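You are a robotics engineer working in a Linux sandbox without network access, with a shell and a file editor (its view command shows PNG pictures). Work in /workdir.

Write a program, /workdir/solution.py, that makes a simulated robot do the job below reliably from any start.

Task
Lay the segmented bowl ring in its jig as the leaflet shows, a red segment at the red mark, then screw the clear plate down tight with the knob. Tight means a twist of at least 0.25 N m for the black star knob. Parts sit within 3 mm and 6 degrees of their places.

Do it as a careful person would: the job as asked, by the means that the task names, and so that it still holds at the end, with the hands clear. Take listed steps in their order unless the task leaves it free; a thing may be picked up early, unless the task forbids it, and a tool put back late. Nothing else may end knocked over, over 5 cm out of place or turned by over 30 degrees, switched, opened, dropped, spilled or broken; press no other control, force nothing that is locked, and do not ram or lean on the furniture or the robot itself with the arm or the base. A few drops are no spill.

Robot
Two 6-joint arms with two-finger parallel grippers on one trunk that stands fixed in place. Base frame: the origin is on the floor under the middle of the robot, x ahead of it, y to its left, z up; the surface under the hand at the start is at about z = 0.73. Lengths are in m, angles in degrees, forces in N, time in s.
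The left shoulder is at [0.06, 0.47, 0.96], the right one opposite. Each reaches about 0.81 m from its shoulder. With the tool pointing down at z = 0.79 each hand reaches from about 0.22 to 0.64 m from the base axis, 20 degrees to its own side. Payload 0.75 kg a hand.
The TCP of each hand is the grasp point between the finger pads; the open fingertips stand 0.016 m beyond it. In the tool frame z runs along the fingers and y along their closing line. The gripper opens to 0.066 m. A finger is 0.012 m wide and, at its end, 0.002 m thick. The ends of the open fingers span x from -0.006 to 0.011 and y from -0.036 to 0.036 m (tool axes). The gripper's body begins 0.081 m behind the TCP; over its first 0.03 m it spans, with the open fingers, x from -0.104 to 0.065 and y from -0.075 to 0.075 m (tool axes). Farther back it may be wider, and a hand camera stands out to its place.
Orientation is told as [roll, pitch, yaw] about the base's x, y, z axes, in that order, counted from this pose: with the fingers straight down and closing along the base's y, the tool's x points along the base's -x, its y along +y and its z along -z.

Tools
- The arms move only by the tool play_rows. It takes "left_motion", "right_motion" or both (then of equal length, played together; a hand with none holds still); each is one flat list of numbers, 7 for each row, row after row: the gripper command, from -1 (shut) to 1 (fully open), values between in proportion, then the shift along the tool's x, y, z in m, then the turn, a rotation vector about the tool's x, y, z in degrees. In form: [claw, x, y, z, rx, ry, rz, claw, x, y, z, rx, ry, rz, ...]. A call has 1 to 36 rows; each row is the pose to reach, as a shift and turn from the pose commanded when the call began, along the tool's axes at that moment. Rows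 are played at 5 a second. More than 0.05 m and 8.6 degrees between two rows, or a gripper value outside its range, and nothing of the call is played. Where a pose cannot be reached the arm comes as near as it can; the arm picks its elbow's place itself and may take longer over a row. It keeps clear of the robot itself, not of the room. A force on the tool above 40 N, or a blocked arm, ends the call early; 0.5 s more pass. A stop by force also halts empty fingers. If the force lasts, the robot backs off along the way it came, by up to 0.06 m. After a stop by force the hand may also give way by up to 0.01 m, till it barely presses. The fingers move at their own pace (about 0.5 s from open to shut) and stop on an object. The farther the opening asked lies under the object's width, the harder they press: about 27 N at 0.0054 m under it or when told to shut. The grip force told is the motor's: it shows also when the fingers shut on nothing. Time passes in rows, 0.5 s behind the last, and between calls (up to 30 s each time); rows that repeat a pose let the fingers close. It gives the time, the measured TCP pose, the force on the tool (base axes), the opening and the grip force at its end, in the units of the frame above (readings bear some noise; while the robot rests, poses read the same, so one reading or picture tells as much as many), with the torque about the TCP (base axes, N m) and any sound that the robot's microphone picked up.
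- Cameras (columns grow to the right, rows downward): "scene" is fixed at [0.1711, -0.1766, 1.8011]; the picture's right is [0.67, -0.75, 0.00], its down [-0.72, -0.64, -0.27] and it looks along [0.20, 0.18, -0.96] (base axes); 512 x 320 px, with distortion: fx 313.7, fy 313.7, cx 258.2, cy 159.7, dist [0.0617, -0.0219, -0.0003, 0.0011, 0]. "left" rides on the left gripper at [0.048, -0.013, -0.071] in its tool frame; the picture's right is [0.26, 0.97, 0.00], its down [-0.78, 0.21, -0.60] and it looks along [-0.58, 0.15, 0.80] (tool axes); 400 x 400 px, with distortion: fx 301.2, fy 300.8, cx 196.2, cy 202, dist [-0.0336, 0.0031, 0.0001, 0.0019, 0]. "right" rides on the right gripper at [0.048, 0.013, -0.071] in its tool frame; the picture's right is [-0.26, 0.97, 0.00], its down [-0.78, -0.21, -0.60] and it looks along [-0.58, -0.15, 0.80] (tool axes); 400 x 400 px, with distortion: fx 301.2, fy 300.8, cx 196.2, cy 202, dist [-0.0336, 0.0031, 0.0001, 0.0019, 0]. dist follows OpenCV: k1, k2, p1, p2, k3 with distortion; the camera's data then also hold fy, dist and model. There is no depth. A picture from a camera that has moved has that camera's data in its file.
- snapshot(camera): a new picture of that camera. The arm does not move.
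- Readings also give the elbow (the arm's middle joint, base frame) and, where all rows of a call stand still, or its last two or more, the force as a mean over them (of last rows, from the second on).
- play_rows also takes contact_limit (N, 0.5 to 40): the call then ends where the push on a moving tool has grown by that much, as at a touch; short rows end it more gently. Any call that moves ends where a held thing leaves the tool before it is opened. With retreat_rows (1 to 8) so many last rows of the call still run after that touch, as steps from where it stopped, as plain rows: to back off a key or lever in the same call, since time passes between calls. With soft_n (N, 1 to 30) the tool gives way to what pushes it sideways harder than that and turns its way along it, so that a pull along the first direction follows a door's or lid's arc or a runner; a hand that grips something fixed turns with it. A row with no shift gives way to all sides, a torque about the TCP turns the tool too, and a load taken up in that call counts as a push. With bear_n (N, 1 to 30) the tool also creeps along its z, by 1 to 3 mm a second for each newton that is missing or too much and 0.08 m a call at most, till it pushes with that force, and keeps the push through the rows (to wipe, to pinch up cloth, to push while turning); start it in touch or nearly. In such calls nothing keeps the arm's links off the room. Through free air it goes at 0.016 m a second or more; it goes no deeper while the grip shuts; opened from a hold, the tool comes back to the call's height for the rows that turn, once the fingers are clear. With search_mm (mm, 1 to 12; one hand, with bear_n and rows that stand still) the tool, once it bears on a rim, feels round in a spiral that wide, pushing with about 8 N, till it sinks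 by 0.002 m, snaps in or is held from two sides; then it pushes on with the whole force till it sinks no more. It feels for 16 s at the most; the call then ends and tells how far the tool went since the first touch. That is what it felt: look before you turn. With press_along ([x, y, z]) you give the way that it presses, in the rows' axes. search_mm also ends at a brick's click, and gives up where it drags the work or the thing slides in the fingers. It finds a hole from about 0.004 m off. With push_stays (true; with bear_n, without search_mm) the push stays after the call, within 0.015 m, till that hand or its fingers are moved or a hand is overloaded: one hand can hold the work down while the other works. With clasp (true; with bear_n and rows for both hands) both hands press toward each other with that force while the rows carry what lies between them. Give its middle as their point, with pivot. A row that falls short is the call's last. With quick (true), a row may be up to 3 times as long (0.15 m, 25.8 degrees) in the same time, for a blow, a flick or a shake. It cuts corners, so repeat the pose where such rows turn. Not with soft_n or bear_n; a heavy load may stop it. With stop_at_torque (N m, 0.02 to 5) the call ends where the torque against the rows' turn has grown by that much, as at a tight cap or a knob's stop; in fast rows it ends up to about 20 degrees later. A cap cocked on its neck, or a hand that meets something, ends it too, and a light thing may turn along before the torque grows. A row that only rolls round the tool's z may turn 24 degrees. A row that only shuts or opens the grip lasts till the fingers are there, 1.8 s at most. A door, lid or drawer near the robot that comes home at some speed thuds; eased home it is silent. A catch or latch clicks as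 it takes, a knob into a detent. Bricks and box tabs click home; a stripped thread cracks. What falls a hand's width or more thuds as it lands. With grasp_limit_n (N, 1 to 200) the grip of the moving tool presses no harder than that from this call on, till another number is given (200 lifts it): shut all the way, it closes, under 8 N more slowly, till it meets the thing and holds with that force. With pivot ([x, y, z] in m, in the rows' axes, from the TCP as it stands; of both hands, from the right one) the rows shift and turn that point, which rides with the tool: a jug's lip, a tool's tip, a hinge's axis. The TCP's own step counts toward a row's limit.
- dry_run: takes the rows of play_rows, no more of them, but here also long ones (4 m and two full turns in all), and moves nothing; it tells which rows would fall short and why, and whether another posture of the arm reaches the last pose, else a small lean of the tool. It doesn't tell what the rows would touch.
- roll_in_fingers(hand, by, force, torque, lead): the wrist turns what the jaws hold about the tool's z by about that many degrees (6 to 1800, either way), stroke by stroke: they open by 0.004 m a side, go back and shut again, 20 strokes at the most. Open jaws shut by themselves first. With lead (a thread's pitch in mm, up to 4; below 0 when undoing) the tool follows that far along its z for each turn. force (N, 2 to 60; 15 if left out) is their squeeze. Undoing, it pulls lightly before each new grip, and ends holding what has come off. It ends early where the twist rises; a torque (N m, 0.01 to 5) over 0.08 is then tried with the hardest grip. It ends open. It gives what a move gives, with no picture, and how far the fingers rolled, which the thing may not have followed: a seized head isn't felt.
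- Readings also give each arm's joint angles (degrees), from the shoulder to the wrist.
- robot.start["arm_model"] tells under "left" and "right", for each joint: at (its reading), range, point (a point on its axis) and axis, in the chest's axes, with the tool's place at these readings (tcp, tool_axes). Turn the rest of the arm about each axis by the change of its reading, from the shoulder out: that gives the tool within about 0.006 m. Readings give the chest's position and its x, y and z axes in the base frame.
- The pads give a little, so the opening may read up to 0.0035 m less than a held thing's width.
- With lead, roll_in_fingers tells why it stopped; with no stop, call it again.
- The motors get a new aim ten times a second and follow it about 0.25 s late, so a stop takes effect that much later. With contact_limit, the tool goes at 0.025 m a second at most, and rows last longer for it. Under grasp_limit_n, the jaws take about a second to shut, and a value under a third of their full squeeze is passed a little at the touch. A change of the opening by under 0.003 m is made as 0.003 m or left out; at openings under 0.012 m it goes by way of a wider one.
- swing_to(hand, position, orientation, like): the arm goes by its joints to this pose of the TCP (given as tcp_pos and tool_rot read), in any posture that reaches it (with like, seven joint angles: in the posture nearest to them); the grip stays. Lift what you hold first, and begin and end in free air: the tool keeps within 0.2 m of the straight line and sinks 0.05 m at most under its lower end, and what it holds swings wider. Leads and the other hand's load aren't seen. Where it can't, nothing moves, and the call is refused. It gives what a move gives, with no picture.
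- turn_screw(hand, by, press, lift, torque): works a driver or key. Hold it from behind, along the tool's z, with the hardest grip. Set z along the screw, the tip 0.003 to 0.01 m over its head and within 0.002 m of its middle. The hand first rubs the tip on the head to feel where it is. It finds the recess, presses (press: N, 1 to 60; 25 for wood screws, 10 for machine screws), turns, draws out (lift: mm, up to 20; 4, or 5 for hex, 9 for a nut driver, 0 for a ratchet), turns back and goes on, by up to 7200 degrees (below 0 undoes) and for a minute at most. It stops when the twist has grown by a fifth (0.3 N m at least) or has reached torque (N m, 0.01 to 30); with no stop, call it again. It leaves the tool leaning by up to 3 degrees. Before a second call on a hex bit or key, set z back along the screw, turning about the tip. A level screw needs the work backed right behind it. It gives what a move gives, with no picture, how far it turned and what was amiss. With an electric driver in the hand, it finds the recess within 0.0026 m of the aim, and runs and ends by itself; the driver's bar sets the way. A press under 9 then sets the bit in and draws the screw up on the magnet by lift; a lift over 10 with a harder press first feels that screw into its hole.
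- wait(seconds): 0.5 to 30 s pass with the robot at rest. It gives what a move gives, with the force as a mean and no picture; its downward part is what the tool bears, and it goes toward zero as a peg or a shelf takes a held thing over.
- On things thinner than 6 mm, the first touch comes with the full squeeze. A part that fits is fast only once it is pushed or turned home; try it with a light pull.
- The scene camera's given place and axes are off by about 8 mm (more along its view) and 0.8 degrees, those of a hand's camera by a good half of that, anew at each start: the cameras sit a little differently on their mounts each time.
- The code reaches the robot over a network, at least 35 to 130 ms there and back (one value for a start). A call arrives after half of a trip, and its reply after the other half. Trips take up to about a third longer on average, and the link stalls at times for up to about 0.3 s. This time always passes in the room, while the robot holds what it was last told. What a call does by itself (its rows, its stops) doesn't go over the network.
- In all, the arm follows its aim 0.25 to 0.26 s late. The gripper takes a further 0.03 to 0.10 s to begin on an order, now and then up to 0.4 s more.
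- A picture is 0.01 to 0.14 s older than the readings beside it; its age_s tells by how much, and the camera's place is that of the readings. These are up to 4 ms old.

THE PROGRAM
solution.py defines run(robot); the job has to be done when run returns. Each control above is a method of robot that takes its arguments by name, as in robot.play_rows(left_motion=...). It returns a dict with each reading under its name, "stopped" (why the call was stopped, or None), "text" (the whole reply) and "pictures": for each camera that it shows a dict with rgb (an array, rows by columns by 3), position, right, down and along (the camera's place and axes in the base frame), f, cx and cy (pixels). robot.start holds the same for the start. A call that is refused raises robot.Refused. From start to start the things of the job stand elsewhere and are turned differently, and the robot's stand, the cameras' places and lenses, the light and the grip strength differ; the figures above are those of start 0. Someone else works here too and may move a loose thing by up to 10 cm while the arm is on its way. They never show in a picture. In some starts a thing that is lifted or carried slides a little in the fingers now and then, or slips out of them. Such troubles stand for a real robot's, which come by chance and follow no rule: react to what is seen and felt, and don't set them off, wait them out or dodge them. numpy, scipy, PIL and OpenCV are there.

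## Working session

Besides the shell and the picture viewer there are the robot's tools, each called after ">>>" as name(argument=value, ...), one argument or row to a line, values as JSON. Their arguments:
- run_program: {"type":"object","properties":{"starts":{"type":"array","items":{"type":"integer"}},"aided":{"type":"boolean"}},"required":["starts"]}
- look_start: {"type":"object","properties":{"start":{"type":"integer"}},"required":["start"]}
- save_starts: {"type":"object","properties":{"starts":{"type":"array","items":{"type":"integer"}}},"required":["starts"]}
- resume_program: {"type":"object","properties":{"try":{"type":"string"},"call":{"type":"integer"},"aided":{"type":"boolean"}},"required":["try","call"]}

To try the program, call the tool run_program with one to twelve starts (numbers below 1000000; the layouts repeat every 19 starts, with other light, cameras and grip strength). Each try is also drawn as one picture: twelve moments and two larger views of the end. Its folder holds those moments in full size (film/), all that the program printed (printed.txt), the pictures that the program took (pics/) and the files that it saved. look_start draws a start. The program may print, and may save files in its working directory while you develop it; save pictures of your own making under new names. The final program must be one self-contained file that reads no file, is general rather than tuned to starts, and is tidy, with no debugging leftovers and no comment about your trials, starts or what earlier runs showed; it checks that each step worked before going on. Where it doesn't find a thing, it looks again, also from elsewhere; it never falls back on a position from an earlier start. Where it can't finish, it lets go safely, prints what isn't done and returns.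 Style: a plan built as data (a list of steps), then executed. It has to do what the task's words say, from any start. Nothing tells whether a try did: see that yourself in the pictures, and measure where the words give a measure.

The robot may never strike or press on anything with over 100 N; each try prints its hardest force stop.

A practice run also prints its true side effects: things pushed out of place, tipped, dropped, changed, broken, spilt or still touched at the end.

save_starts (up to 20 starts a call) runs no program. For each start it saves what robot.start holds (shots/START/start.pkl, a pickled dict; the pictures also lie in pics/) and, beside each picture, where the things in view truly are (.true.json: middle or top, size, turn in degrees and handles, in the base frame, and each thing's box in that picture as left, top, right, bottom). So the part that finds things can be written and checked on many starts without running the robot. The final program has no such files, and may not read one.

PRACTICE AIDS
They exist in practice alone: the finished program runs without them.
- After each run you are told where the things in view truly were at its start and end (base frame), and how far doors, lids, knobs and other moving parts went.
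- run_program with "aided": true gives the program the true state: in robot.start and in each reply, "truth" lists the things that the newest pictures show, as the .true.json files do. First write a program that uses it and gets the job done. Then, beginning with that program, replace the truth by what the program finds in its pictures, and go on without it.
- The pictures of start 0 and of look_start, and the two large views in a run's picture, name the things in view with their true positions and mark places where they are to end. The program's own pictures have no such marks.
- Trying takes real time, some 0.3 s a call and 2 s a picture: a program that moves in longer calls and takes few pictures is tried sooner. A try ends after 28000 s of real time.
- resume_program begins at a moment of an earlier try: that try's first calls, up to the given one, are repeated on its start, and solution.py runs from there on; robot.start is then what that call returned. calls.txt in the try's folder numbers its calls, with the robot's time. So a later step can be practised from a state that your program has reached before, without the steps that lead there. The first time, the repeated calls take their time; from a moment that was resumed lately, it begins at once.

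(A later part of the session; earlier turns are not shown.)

View /workdir/dev/a.png

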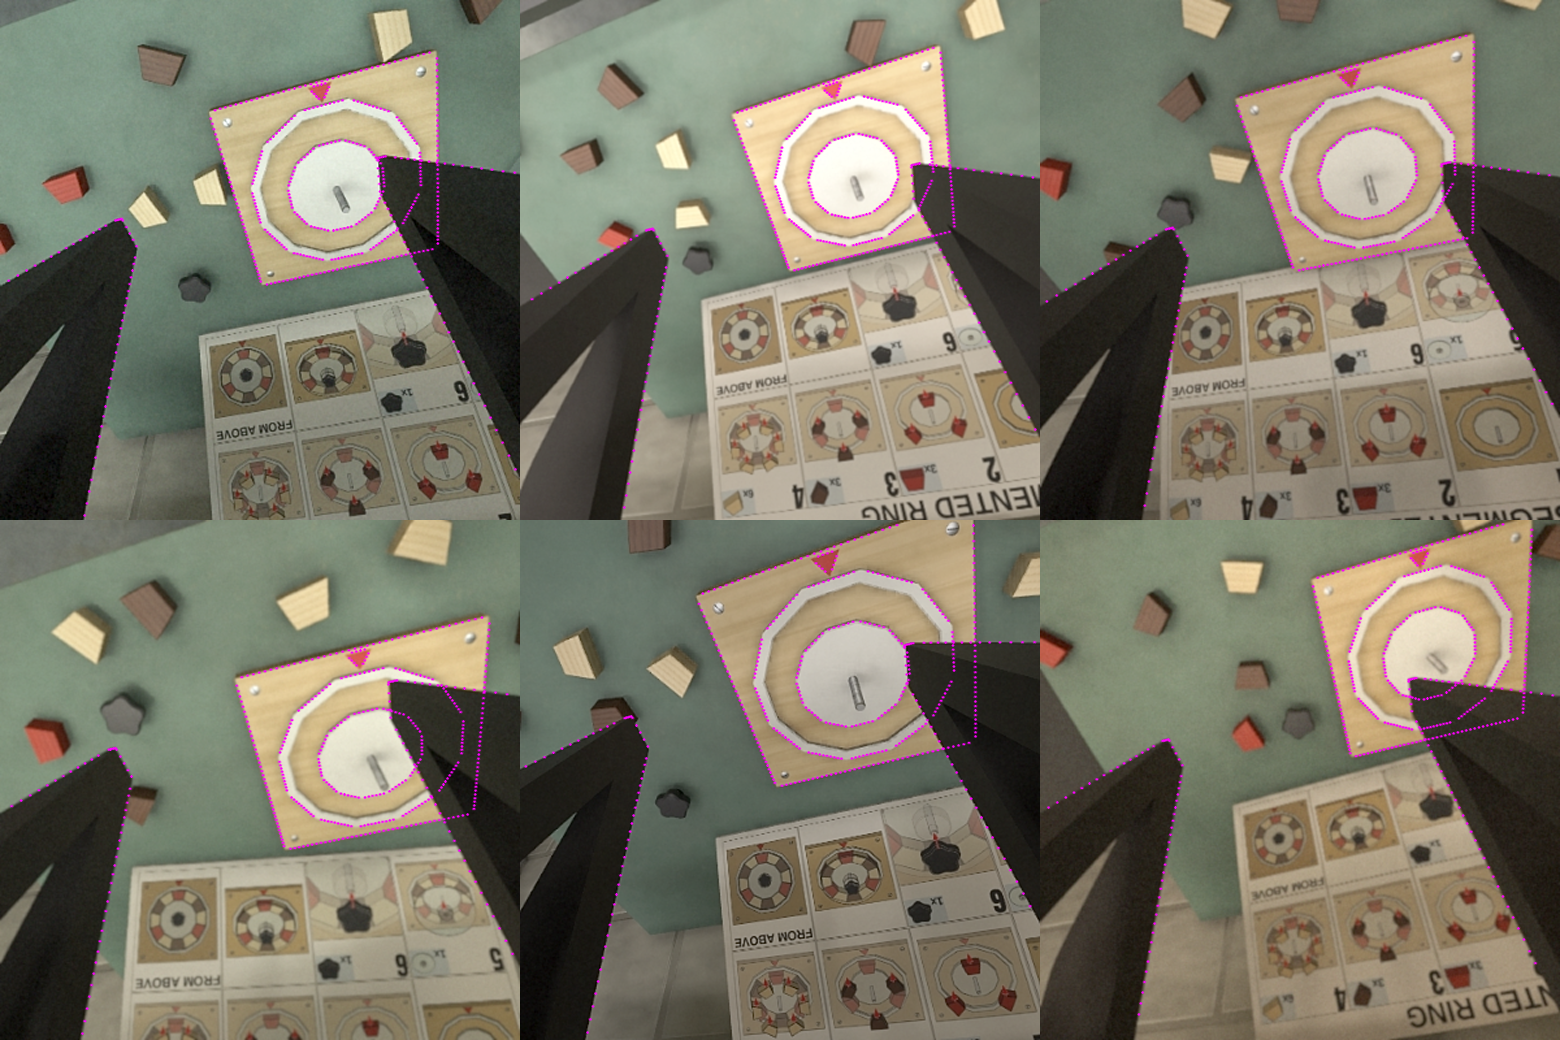

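```bash
cd /workdir && ls -la . src dev && cat src/10_geometry.py
```

```text
.:
total 40
drwxr-xr-x  8 agent agent 4096 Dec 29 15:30 .
drwxr-xr-x 22 root  root  4096 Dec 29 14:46 ..
drwxr-xr-x  2 agent agent 4096 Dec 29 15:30 dev
drwxr-xr-x  2 agent agent 4096 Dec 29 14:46 pics
drwxr-xr-x 10 agent agent 4096 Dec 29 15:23 runs
drwxr-xr-x 21 agent agent 4096 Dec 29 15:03 shots
-rw-r--r--  1 agent agent 3946 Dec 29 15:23 solution.py
drwxr-xr-x  2 agent agent 4096 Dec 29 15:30 src
drwxr-xr-x  3 agent agent 4096 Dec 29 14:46 start0

dev:
total 268664
drwxr-xr-x 2 agent agent      4096 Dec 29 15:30 .
drwxr-xr-x 8 agent agent      4096 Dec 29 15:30 ..
-rw-r--r-- 1 agent agent   2357783 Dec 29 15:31 a.png
-rw-r--r-- 1 agent agent   1731824 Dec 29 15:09 b.png
-rw-r--r-- 1 agent agent   8167208 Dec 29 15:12 cams004.pkl
-rw-r--r-- 1 agent agent       923 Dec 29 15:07 e2.py
-rw-r--r-- 1 agent agent      2837 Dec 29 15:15 e3.py
-rw-r--r-- 1 agent agent      2554 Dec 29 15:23 e4.py
-rw-r--r-- 1 agent agent      1780 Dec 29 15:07 explib.py
-rw-r--r-- 1 agent agent      2111 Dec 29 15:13 fit2.py
-rw-r--r-- 1 agent agent      3962 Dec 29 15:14 fit3.py
-rw-r--r-- 1 agent agent      1150 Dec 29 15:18 fit4.py
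-rw-r--r-- 1 agent agent      2083 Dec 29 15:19 fit5.py
-rw-r--r-- 1 agent agent       799 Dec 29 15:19 fit6.py
-rw-r--r-- 1 agent agent      1505 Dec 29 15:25 fit7.py
-rw-r--r-- 1 agent agent      2248 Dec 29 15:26 fit8.py
-rw-r--r-- 1 agent agent      4896 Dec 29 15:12 fitjig.py
-rw-r--r-- 1 agent agent      1350 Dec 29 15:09 geo.py
-rw-r--r-- 1 agent agent      1392 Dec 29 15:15 kin.py
-rw-r--r-- 1 agent agent        53 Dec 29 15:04 lay.py
-rw-r--r-- 1 agent agent   2596096 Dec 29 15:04 m_left_0.png
-rw-r--r-- 1 agent agent   1506835 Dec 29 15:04 m_left_12.png
-rw-r--r-- 1 agent agent   2964182 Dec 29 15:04 m_right_0.png
-rw-r--r-- 1 agent agent   1698859 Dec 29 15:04 m_right_12.png
-rw-r--r-- 1 agent agent   2159151 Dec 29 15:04 m_scene_0.png
-rw-r--r-- 1 agent agent    246434 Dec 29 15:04 m_scene_18.png
-rw-r--r-- 1 agent agent   2149450 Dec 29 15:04 m_scene_9.png
-rw-r--r-- 1 agent agent       552 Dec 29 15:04 mont.py
-rw-r--r-- 1 agent agent 124680749 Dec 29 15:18 poses005.pkl
-rw-r--r-- 1 agent agent 124748293 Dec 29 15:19 poses005b.pkl
-rw-r--r-- 1 agent agent       641 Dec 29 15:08 sheet.py
-rw-r--r-- 1 agent agent      1652 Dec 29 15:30 t1.py

src:
total 40
drwxr-xr-x 2 agent agent  4096 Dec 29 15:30 .
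drwxr-xr-x 8 agent agent  4096 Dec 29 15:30 ..
-rw-r--r-- 1 agent agent  6315 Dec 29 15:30 10_geometry.py
-rw-r--r-- 1 agent agent 14488 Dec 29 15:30 20_vision.py
-rw-r--r-- 1 agent agent  4213 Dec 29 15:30 30_kinematics.py
"""Lay the segmented ring in its jig and clamp it with the clear plate and the star knob.

All places are kept in the jig's frame: origin on the bench under the stud, z up, the red
mark on -x. Each arm is calibrated against the jig with its own camera. Poses are 4x4
matrices, lengths metres and angles radians.
"""
from dataclasses import dataclass
from itertools import product

import cv2
import numpy as np
from scipy.ndimage import gaussian_filter1d, maximum_filter
from scipy.optimize import least_squares, linear_sum_assignment
from scipy.spatial import ConvexHull
from scipy.spatial.transform import Rotation

DEG = np.pi / 180
MM = 0.001
UP = np.array([0.0, 0.0, 1.0])

# The kit.
BENCH_Z = 0.73
BOARD_HALF, BOARD_TOP, RIM_TOP = 104.7 * MM, 15 * MM, 21 * MM
DISC, RIM_INNER, RIM_OUTER, CHAMFER = 48.5 * MM, 75.5 * MM, 85.1 * MM, 1.5 * MM
MARK = np.array([[-86.5, 0, 15], [-102, 10.5, 15], [-102, -10.5, 15]]) * MM
STUD_RADIUS, STUD_TOP = 4 * MM, 71.3 * MM
SEG_LONG, SEG_SHORT, SEG_WIDTH, SEG_HEIGHT = 39.7 * MM, 25.8 * MM, 26 * MM, 22 * MM
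RING_RADIUS, RING_TOP = (DISC + RIM_INNER) / 2, BOARD_TOP + SEG_HEIGHT
PLATE_RADIUS, SHEET, HUB_RADIUS, HUB_TOP = 76.5 * MM, 4 * MM, 19 * MM, 24 * MM
KNOB_RADIUS, KNOB_HEIGHT = 20.5 * MM, 24 * MM


class Trouble(Exception):
    """A step did not work out."""


# ---------------------------------------------------------------- geometry

def pose(rotation=None, position=(0, 0, 0)):
    out = np.eye(4)
    if rotation is not None:
        out[:3, :3] = rotation
    out[:3, 3] = position
    return out


def shift(x, y, z):
    return pose(position=(x, y, z))


def turn(axis, angle):
    """Rotation about the x, y or z axis (0, 1 or 2)."""
    i, j = (axis + 1) % 3, (axis + 2) % 3
    out = np.eye(4)
    out[i, i] = out[j, j] = np.cos(angle)
    out[j, i] = np.sin(angle)
    out[i, j] = -out[j, i]
    return out


def inverse(frame):
    return pose(frame[:3, :3].T, -frame[:3, :3].T @ frame[:3, 3])


def carry(frame, points):
    return np.asarray(points) @ frame[:3, :3].T + frame[:3, 3]


def nudged(frame, step):
    """The frame turned about its origin by step[:3] and shifted by step[3:], in outer axes."""
    return pose(cv2.Rodrigues(np.array(step[:3], float))[0] @ frame[:3, :3], frame[:3, 3] + step[3:])


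def gap(target, frame):
    """The step that nudges frame onto target."""
    spin = Rotation.from_matrix(target[:3, :3] @ frame[:3, :3].T).as_rotvec()
    return np.r_[spin, target[:3, 3] - frame[:3, 3]]


def raised(frame, height):
    return shift(0, 0, height) @ frame


def heading(frame):
    return np.arctan2(frame[1, 0], frame[0, 0])


def wrap(angle, period=2 * np.pi):
    return (angle + period / 2) % period - period / 2


def unit(vectors):
    return vectors / (np.linalg.norm(vectors, axis=-1, keepdims=True) + 1e-12)


def spread(angle, length):
    """Covariance of a step, from its deviations in angle and in length (one or three each)."""
    return np.diag(np.r_[np.broadcast_to(angle, 3), np.broadcast_to(length, 3)] ** 2)


def polygon(apothem, z, sides=12):
    angles = (np.arange(sides) - 0.5) * 2 * np.pi / sides
    radius = apothem / np.cos(np.pi / sides)
    return np.c_[radius * np.cos(angles), radius * np.sin(angles), np.full(sides, z)]


def along(lines, count, margin=0.12):
    """Points and unit tangents spread over straight lines, given as pairs of ends."""
    lines = np.asarray(lines, float).reshape(-1, 2, 3)
    share = np.linspace(margin, 1 - margin, count)[None, :, None]
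    points = lines[:, :1] * (1 - share) + lines[:, 1:] * share
    return points.reshape(-1, 3), np.repeat(unit(lines[:, 1] - lines[:, 0]), count, axis=0)


def loop(corners):
    return np.stack([corners, np.roll(corners, -1, axis=0)], axis=1)


class Solid:
    """A convex body, for telling what is hidden and what would collide."""

    def __init__(self, corners, planes=None):
        self.corners = np.asarray(corners, float)
        self.planes = np.unique(ConvexHull(self.corners).equations.round(7), axis=0) if planes is None else planes

    def at(self, frame):
        normals = self.planes[:, :3] @ frame[:3, :3].T
        return Solid(carry(frame, self.corners), np.c_[normals, self.planes[:, 3] - normals @ frame[:3, 3]])

    def distance(self, points):
        return (points @ self.planes[:, :3].T + self.planes[:, 3]).max(axis=-1)

    def hides(self, eye, points, margin):
        """Which lines of sight from eye to points pass through the body, grown by margin."""
        outside = self.planes[:, :3] @ eye + self.planes[:, 3] - margin
        rate = (points - eye) @ self.planes[:, :3].T
        crossing = -outside / np.where(abs(rate) < 1e-12, 1e-12, rate)
        enter = np.where(rate < 0, crossing, 0).max(axis=1)
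        leave = np.where(rate >= 0, crossing, 1).min(axis=1)
        return np.maximum(enter, 0) < np.minimum(leave, 1)


def prism(apothem, low, high, sides=12):
    return Solid(np.r_[polygon(apothem, low, sides), polygon(apothem, high, sides)])


def block(xs, ys, zs):
    return Solid(np.array(list(product(xs, ys, zs))) * MM)


# A segment's frame is at its middle, with y toward its short face.
TRAPEZOID = np.array([[-SEG_LONG, -SEG_WIDTH], [SEG_LONG, -SEG_WIDTH],
                      [SEG_SHORT, SEG_WIDTH], [-SEG_SHORT, SEG_WIDTH]]) / 2
SEGMENT = Solid([[*corner, z * SEG_HEIGHT / 2] for z in (-1, 1) for corner in TRAPEZOID])
SEGMENT_FACES = [(3, 2, 1, 0), (4, 5, 6, 7), (0, 1, 5, 4), (1, 2, 6, 5), (2, 3, 7, 6), (3, 0, 4, 7)]
BOARD = prism(BOARD_HALF, 0, BOARD_TOP, 4)
RIM = prism(RIM_OUTER, 0, RIM_TOP)
STUD = prism(STUD_RADIUS, RIM_TOP, STUD_TOP, 8)

# One finger in the tool's frame, with y counted outward from the face that grips.
FINGER = np.array([[-1.4, 0.2, 16.1], [8.1, 0.2, 16.1], [8.1, 2.2, 16.1], [-1.4, 2.2, 16.1],
                   [-24.6, 6.5, -46], [20.6, 6.5, -46], [20.6, 29.5, -46], [-24.6, 29.5, -46]]) * MM
KNUCKLE = block((-24, 21), (6.5, 29), (-62, -38)).corners
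FINGERTIP = np.array([3.3, 0, 16]) * MM


def both_fingers(points, opening):
    return [(points + [0, opening / 2, 0]) * [1, side, 1] for side in (-1, 1)]


def slot_pose(slot):
    """Where the segment of a slot belongs; slots count from the red mark."""
    return turn(2, np.pi + slot * 30 * DEG) @ shift(RING_RADIUS, 0, BOARD_TOP + SEG_HEIGHT / 2) @ turn(2, np.pi / 2)
```

```bash
cd /workdir && cat src/20_vision.py && cat src/30_kinematics.py
```

```text
# ---------------------------------------------------------------- pictures

def camera_pose(picture):
    axes = np.array([picture["right"], picture["down"], picture["along"]], float).T
    return pose(Rotation.from_matrix(axes).as_matrix(), picture["position"])


class View:
    """A picture with its lens, its camera's pose and the fingers that stand in it."""

    def __init__(self, picture, frame):
        self.rgb = np.asarray(picture["rgb"], np.float32)
        self.focal = np.array([picture["f"], picture.get("fy", picture["f"])])
        self.middle = np.array([picture["cx"], picture["cy"]])
        self.lens = np.array(picture.get("dist", np.zeros(5)), float)
        self.frame = frame
        self.covered = np.zeros(self.rgb.shape[:2], np.uint8)

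    @property
    def eye(self):
        return self.frame[:3, 3]

    def project(self, points):
        local = (np.asarray(points) - self.eye) @ self.frame[:3, :3]
        depth = np.maximum(local[..., 2], 2 * MM)
        x, y = local[..., 0] / depth, local[..., 1] / depth
        k1, k2, p1, p2, k3 = self.lens
        r2 = np.minimum(x * x + y * y, 1.5)
        radial = 1 + r2 * (k1 + r2 * (k2 + r2 * k3))
        return np.stack([x * radial + 2 * p1 * x * y + p2 * (r2 + 2 * x * x),
                         y * radial + 2 * p2 * x * y + p1 * (r2 + 2 * y * y)], -1) * self.focal + self.middle

    def outline(self, corners):
        """The pixels that a convex body covers."""
        mask = np.zeros_like(self.covered)
        pixels = np.clip(self.project(corners), -5000, 5000)
        cv2.fillConvexPoly(mask, cv2.convexHull(np.round(pixels).astype(np.int32)), 1)
        return mask

    def cover_fingers(self, tool, opening, margin):
        for corners in both_fingers(FINGER, opening) + both_fingers(KNUCKLE, opening):
            self.covered |= self.outline(carry(tool, corners))
        self.covered = cv2.dilate(self.covered, cv2.getStructuringElement(cv2.MORPH_ELLIPSE, (2 * margin + 1,) * 2))

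    def shows(self, points, blockers=()):
        """Which points lie in the picture and behind neither a finger nor a blocker."""
        pixels = np.round(self.project(points)).astype(int)
        limit = np.array(self.covered.shape[::-1]) - 4
        seen = ((pixels >= 3) & (pixels <= limit)).all(axis=-1) & ((points - self.eye) @ self.frame[:3, 2] > 0.02)
        pixels = np.clip(pixels, 0, limit)
        seen &= self.covered[pixels[..., 1], pixels[..., 0]] == 0
        for solid in blockers:
            seen &= ~solid.hides(self.eye, points, 0.7 * MM)
        return seen

    def sample(self, pixels):
        pixels = np.clip(pixels, -10, 5000).astype(np.float32)
        return cv2.remap(self.rgb, pixels[..., 0], pixels[..., 1], cv2.INTER_LINEAR, borderMode=cv2.BORDER_REPLICATE)

    def colour(self, points, blockers=()):
        """Median colour at those of the points that show, or None."""
        points = points[self.shows(points, blockers)]
        return np.median(self.sample(self.project(points)[None])[0], axis=0) if len(points) >= 4 else None

    def from_above(self, centre, half, z, step):
        """The picture laid on a level plane: grid points, their colours, and which of them show."""
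        ticks = np.arange(-half, half + step / 2, step)
        grid = np.stack(np.broadcast_arrays(centre[0] + ticks[:, None], centre[1] + ticks, z), -1)
        return grid, self.sample(self.project(grid)), self.shows(grid)


def warmth(colour):
    return np.log((colour[..., 0] + 4) / (colour[..., 1] + 4))


def contrast(slope, colour):
    """Strength of a colour step: against the local brightness, with changes of hue counted extra."""
    hue = slope - colour * (slope.sum(-1, keepdims=True) / (colour.sum(-1, keepdims=True) + 1))
    return (np.linalg.norm(slope, axis=-1) + 2 * np.linalg.norm(hue, axis=-1)) / (colour.mean(-1) + 30)


def find_edges(view, points, tangents, falls, reach):
    """Look across each projected edge point for a colour step.

    falls gives for each point the colour weights that drop toward the edge's right hand side,
    seen along its tangent; zeros accept any step. Returns pixels, normals and which were found.
    """
    pixels = view.project(points)
    lengthwise = unit(view.project(points + tangents * 0.2 * MM) - pixels)
    normals = np.c_[-lengthwise[:, 1], lengthwise[:, 0]]
    offsets = np.arange(-reach - 2.5, reach + 2.6, 0.5)
    line = pixels[:, None] + normals[:, None] * offsets[:, None]
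    profile = sum(view.sample(line + lengthwise[:, None] * k) for k in (-2, -1, 0, 1, 2)) / 5
    slope = gaussian_filter1d(profile, 1.7, axis=1, order=1, mode="nearest") * 4
    signed = -2 * np.einsum("nsc,nc->ns", slope, falls) / (profile.mean(axis=(1, 2))[:, None] + 30)
    level = gaussian_filter1d(profile, 6, axis=1, mode="nearest")
    strength = np.where(falls.any(axis=1)[:, None], signed, contrast(slope, level))[:, 4:-4]
    offsets = offsets[4:-4]
    peaks = (strength[:, 1:-1] >= strength[:, :-2]) & (strength[:, 1:-1] > strength[:, 2:]) & (strength[:, 1:-1] > 0.11)
    merit = np.sqrt(np.maximum(strength[:, 1:-1], 0)) * np.exp(-0.5 * (offsets[1:-1] / reach) ** 2) * peaks
    best = merit.argmax(axis=1) + 1
    before, top, after = (strength[np.arange(len(points)), best + k] for k in (-1, 0, 1))
    fine = np.clip(0.5 * (before - after) / np.minimum(before - 2 * top + after, -1e-9), -1, 1)
    return pixels + normals * (offsets[best] + 0.5 * fine)[:, None], normals, peaks.any(axis=1)


@dataclass
class Fit:
    frame: np.ndarray
    covariance: np.ndarray
    hits: int
    share: float


def fit_body(view, edges_of, guess, prior, reaches, blockers=()):
    """Pose of a known body from its edges in a picture, starting from a guess with covariance prior.

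    edges_of(eye) gives points, tangents and falls, all in the body's frame.
    """
    frame, stiffness = guess, np.linalg.inv(prior)
    for reach in reaches:
        local, tangents, falls = edges_of(carry(inverse(frame), view.eye))
        seen = view.shows(carry(frame, local), blockers)
        if seen.sum() < 8:
            return Fit(guess, prior, 0, 0.0)
        pixels, normals, found = find_edges(view, carry(frame, local[seen]), tangents[seen] @ frame[:3, :3].T,
                                            falls[seen], reach)
        local, pixels, normals = local[seen][found], pixels[found], normals[found]
        for scale in (reach / 2, reach / 3, reach / 4, reach / 4):
            points = carry(frame, local)
            projected = view.project(points)
            misses = ((pixels - projected) * normals).sum(axis=1)
            rates = np.stack([((view.project(points + axis * 1e-5) - projected) * normals).sum(axis=1) / 1e-5
                              for axis in np.eye(3)], axis=1)
            jacobian = np.c_[np.cross(points - frame[:3, 3], rates), rates]
            weights = 1 / (1 + (misses / scale) ** 2) ** 2 / (2 * scale) ** 2
            information = jacobian.T * weights @ jacobian + stiffness
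            pull = jacobian.T @ (weights * misses) + stiffness @ gap(guess, frame)
            frame = nudged(frame, np.linalg.solve(information, pull))
    hits = int((abs(misses) < 0.9).sum())
    return Fit(frame, np.linalg.inv(information), hits, hits / seen.sum())


def edge_set(*groups):
    """Join (points, tangents, fall) groups."""
    return (np.concatenate([g[0] for g in groups]), np.concatenate([g[1] for g in groups]),
            np.concatenate([np.tile(np.array(g[2], float), (len(g[0]), 1)) for g in groups]))


ANY, RED, GREEN, BLUE = (0, 0, 0), (1, 0, 0), (0, 1, 0), (0, 0, 1)


def jig_edges(eye):
    disc, tangents = along(loop(polygon(DISC, RIM_TOP - CHAMFER)), 6)
    sight = eye - disc
    far = (sight * np.cross(tangents, UP)).sum(axis=1) < -0.8 * sight[:, 2]
    disc[far] = along(loop(polygon(DISC - CHAMFER, RIM_TOP)), 6)[0][far]
    return edge_set((*along(loop(polygon(RIM_OUTER, RIM_TOP + 0.2 * MM)), 10), BLUE),
                    (*along(loop(polygon(BOARD_HALF, BOARD_TOP, 4)), 40, 0.03), RED),
                    (disc, tangents, BLUE), (*along(loop(MARK[::-1]), 4, 0.25), GREEN))


def facing(corners, faces, eye):
    return [face for face in faces
            if unit(np.cross(corners[face[1]] - corners[face[0]], corners[face[2]] - corners[face[1]]))
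            @ unit(eye - corners[face[0]]) > 0.08]


def segment_edges(eye):
    pairs = {tuple(sorted(pair)) for face in facing(SEGMENT.corners, SEGMENT_FACES, eye) for pair in loop(face)}
    return edge_set((*along(SEGMENT.corners[np.array(sorted(pairs))], 9), ANY))


def finger_edges(opening):
    """The outline of the open fingers against whatever lies behind them."""
    def edges_of(eye):
        groups = []
        for corners, order in zip(both_fingers(FINGER, opening), (1, -1)):
            faces = [face[::order] for face in SEGMENT_FACES]
            pairs = {tuple(pair) for face in facing(corners, faces, eye) for pair in loop(face)}
            for a, b in sorted(pair for pair in pairs if pair[::-1] not in pairs and min(pair) < 4):
                groups.append((*along(corners[[b, a]], 5 if max(a, b) < 4 else 30, 0.05), GREEN))
        return edge_set(*groups)
    return edges_of


# ---------------------------------------------------------------- finding things

def spot_jig(view, centre, half, z):
    """Rough pose of the jig from its white disc and rim and its red mark, with a score; z is the bench's height."""
    step = 2 * MM
    grid, colours, seen = view.from_above(centre, half, z + RIM_TOP, step)
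    light = np.log(cv2.GaussianBlur(colours, (0, 0), 0.6) + 4)
    blueness = np.clip(2 * light[..., 2] - light[..., 0] - light[..., 1], -2, 2)
    radius = np.hypot(*np.mgrid[-51:52, -51:52]) * step

    def ring_mean(image, inner, outer):
        ring = ((radius >= inner) & (radius < outer)).astype(np.float32)
        total, count = (cv2.filter2D(part.astype(np.float32), -1, ring, borderType=cv2.BORDER_CONSTANT)
                        for part in (image * seen, seen))
        return np.where(count > 0.35 * ring.sum(), total / np.maximum(count, 1), np.nan)

    bands = [(0.015, DISC), (DISC + 0.004, RIM_INNER - 0.002), (RIM_INNER + 0.002, RIM_OUTER + 0.001), (0.09, 0.102)]
    disc, channel, rim, board = (ring_mean(blueness + 0.5 * light[..., 2], *band) for band in bands)
    score = np.nan_to_num(np.minimum(disc, rim) - np.maximum(channel, board), nan=-1)
    peak = np.unravel_index(score.argmax(), score.shape)
    offsets = grid[..., :2] - grid[peak][:2]
    redness = cv2.GaussianBlur(warmth(colours) * seen * (colours[..., 0] > 60), (0, 0), 1.5)
    redness *= abs(np.linalg.norm(offsets, axis=-1) - 0.097) < 0.01
    mark = np.unravel_index(redness.argmax(), redness.shape)
    frame = shift(*grid[peak][:2], z) @ turn(2, np.arctan2(-offsets[mark][1], -offsets[mark][0]))
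    return frame, score[peak], redness[mark] > 0.55


def bench_warmth(view):
    """The bench's hue in this picture: the greenest large share of it."""
    smooth = cv2.blur(view.rgb, (7, 7))
    return np.percentile(warmth(smooth)[(view.covered == 0) & (smooth[..., 1] > 35)], 12)


def top_face_points(frame):
    """Points on the face of a segment that looks up."""
    corners = carry(frame, SEGMENT.corners)
    face = corners[list(max(SEGMENT_FACES, key=lambda face: corners[list(face), 2].mean()))]
    middle = face.mean(axis=0)
    return np.concatenate([middle + (along(loop(face), 4)[0] - middle) * share for share in (0.3, 0.7)])


def segment_colour(view, frame, blockers=()):
    """'red', 'dark' or 'pale' by the colour of the segment's top, or None if it is no wood."""
    top = view.colour(top_face_points(frame), blockers)
    if top is None:
        return None
    warm = warmth(top) - bench_warmth(view)
    if warm > 0.85:
        return "red"
    if warm < 0.16:
        return None
    return "dark" if warm > 0.43 else "pale"


def match_outline(view, centre, half, face):
    """Places and headings where a level polygon's outline shows best, as (score, x, y, heading)."""
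    step = 1.25 * MM
    grid, colours, seen = view.from_above(centre, half, face[:, 2].mean(), step)
    colours = cv2.GaussianBlur(colours, (0, 0), 0.8)
    level = cv2.GaussianBlur(colours, (0, 0), 2)
    slopes = np.gradient(colours, axis=(0, 1))
    inner = cv2.erode(seen.astype(np.uint8), np.ones((3, 3))) > 0
    sharp = [np.minimum(contrast(slopes[0] * np.cos(a) + slopes[1] * np.sin(a), level), 3) for a in np.arange(24) * 7.5 * DEG]
    sharp = [cv2.dilate(np.where(inner, np.clip((sharp[k] - sharp[k - 12]) / 0.2, 0, 1), 0.3).astype(np.float32),
                        np.ones((2, 2))) for k in range(24)]
    best, best_heading = np.zeros((2, *seen.shape), np.float32)
    for angle in np.arange(48) * 7.5 * DEG:
        sides = []
        for line in loop(carry(turn(2, angle), face)):
            points, tangents = along(line, 5)
            image = sharp[int(round(np.arctan2(-tangents[0, 0], tangents[0, 1]) / (7.5 * DEG))) % 24]
            sides.append(sum(np.roll(image, -np.round(p[:2] / step).astype(int), (0, 1)) for p in points) / 5)
        score = 0.7 * np.mean(sides, axis=0) + 0.3 * np.min(sides, axis=0)
        best_heading[score > best] = angle
        best = np.maximum(best, score)
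    peaks = np.argwhere((best == maximum_filter(best, 9)) & (best > 0.5) & seen)
    return sorted(((best[i, j], *grid[i, j, :2], best_heading[i, j]) for i, j in peaks), reverse=True)


def find_segments(view, centre, half, rest, blockers=(), limit=40):
    """Segments that lie as rest does (a pose over the origin), as (fit, colour), the best first."""
    corners = carry(rest, SEGMENT.corners)
    face = corners[list(max(SEGMENT_FACES, key=lambda face: corners[list(face), 2].mean()))]
    prior = spread((0.7 * DEG, 0.7 * DEG, 10 * DEG), (4 * MM, 4 * MM, 1.5 * MM))
    found = []
    for _, x, y, angle in match_outline(view, centre, half, face)[:limit]:
        guess = shift(x, y, 0) @ turn(2, angle) @ rest
        if segment_colour(view, guess, blockers):
            fit = fit_body(view, segment_edges, guess, prior, (4, 3, 2), blockers)
            colour = segment_colour(view, fit.frame, blockers)
            if colour and fit.hits >= 35 and fit.share > 0.66:
                found.append((fit, colour))
    kept = []
    for fit, colour in sorted(found, key=lambda item: -item[0].share):
        if all(np.linalg.norm(fit.frame[:2, 3] - other.frame[:2, 3]) > 20 * MM for other, _ in kept):
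            kept.append((fit, colour))
    return kept


# ---------------------------------------------------------------- kinematics

SHOULDERS = {"left": np.array([0.06, 0.47, 0.96]), "right": np.array([0.06, -0.47, 0.96])}
JOINT_SENSE = {"left": np.array([-1, 1, 1, -1, 1, -1]), "right": np.ones(6)}
UPPER_ARM, FOREARM, HAND = np.array([0.06, 0, 0.3]), 0.3, 0.2
JOINT_LOW = np.array([-170, -95, 24, -120, 14, -172]) * DEG
JOINT_HIGH = np.array([170, 68.5, 170, 120, 123, 172]) * DEG
DOWN = turn(1, np.pi)


def forward(side, q):
    """Tool pose in the base frame for six joint angles."""
    return (shift(*SHOULDERS[side]) @ turn(2, q[0]) @ turn(1, q[1]) @ shift(*UPPER_ARM) @ turn(1, q[2])
            @ shift(0, 0, FOREARM) @ turn(2, q[3]) @ turn(1, q[4]) @ turn(2, q[5]) @ shift(0, 0, HAND))


def backward(side, tool):
    """Joint angles, elbow up, for a tool pose in the base frame; stretched out where it is too far."""
    wrist = carry(tool, [0, 0, -HAND]) - SHOULDERS[side]
    upper, crank, span = np.linalg.norm(UPPER_ARM), np.arctan2(UPPER_ARM[0], UPPER_ARM[2]), np.linalg.norm(wrist)

    def corner(a, b, opposite):
        return np.arccos(np.clip((a * a + b * b - opposite * opposite) / (2 * a * b), -1, 1))

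    swing = np.arctan2(wrist[1], wrist[0])
    shoulder = np.arctan2(np.hypot(*wrist[:2]), wrist[2]) - corner(upper, span, FOREARM) - crank
    elbow = np.pi - corner(upper, FOREARM, span) + crank
    rest = (turn(2, swing) @ turn(1, shoulder + elbow)).T[:3, :3] @ tool[:3, :3]
    return np.array([swing, shoulder, elbow, np.arctan2(rest[1, 2], rest[0, 2]),
                     np.arccos(np.clip(rest[2, 2], -1, 1)), np.arctan2(rest[2, 1], -rest[2, 0])])


def within_limits(q):
    return bool(((q >= JOINT_LOW) & (q <= JOINT_HIGH)).all())


def read_tool(side, reply):
    angles = Rotation.from_euler("xyz", reply[side + "_tool_rot"], degrees=True)
    return pose(angles.as_matrix(), reply[side + "_tcp_pos"]) @ DOWN


class Calibration:
    """Where an arm's tool and camera truly are in the jig's frame, given its joint readings.

    The unknowns are the jig's x, y, z and heading, the zero errors of joints 2 to 6 (that of
    joint 1 is part of the jig's pose) and the camera's error on its mount.
    """
    DOUBT = np.r_[0.05, 0.05, 5 * MM, 0.3, np.array([0.5, 0.5, 3.5, 2.5, 2.5]) * DEG, [0.5 * DEG] * 3, [5 * MM] * 3]
    SCATTER = spread(0.12 * DEG, 0.5 * MM)

    def __init__(self, side, mount, jig):
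        self.side, self.told_mount = side, mount
        self.guess = np.r_[jig[:3, 3], heading(jig), np.zeros(11)]
        self.sightings, self.fingers = [], []
        self.adopt(self.guess)

    def adopt(self, values):
        self.values = values
        self.jig = shift(*values[:3]) @ turn(2, values[3])
        self.zero = np.r_[0, values[4:9]]
        self.mount = nudged(self.told_mount, values[9:])

    def tool(self, q):
        return inverse(self.jig) @ forward(self.side, q + self.zero)

    def joints(self, tool):
        return backward(self.side, self.jig @ tool) - self.zero

    def add_sighting(self, q, fit, camera):
        """Take in a fit of the jig, made with the camera assumed at camera."""
        seen = inverse(fit.frame) @ camera
        lever = np.eye(6)
        lever[3:, :3] = np.cross(seen[:3, 3], np.eye(3))
        self.sightings.append((q, seen, self.whitener(lever @ fit.covariance @ lever.T + self.SCATTER)))

    def add_fingers(self, fit):
        """Take in a fit of the fingers, made in the tool's frame with the camera as told."""
        self.fingers.append((fit.frame, self.whitener(fit.covariance + spread(0.3 * DEG, 0.3 * MM))))

    @staticmethod
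    def whitener(covariance):
        return np.linalg.inv(np.linalg.cholesky(covariance))

    def solve(self):
        def misses(values):
            self.adopt(values)
            parts = [weight @ gap(seen, self.tool(q) @ self.mount) for q, seen, weight in self.sightings]
            parts += [weight @ gap(seen, self.told_mount @ inverse(self.mount)) for seen, weight in self.fingers]
            return np.concatenate(parts + [(values - self.guess) / self.DOUBT])

        result = least_squares(misses, self.values, loss="soft_l1", f_scale=2.0, x_scale=self.DOUBT, max_nfev=12)
        self.adopt(result.x)
```

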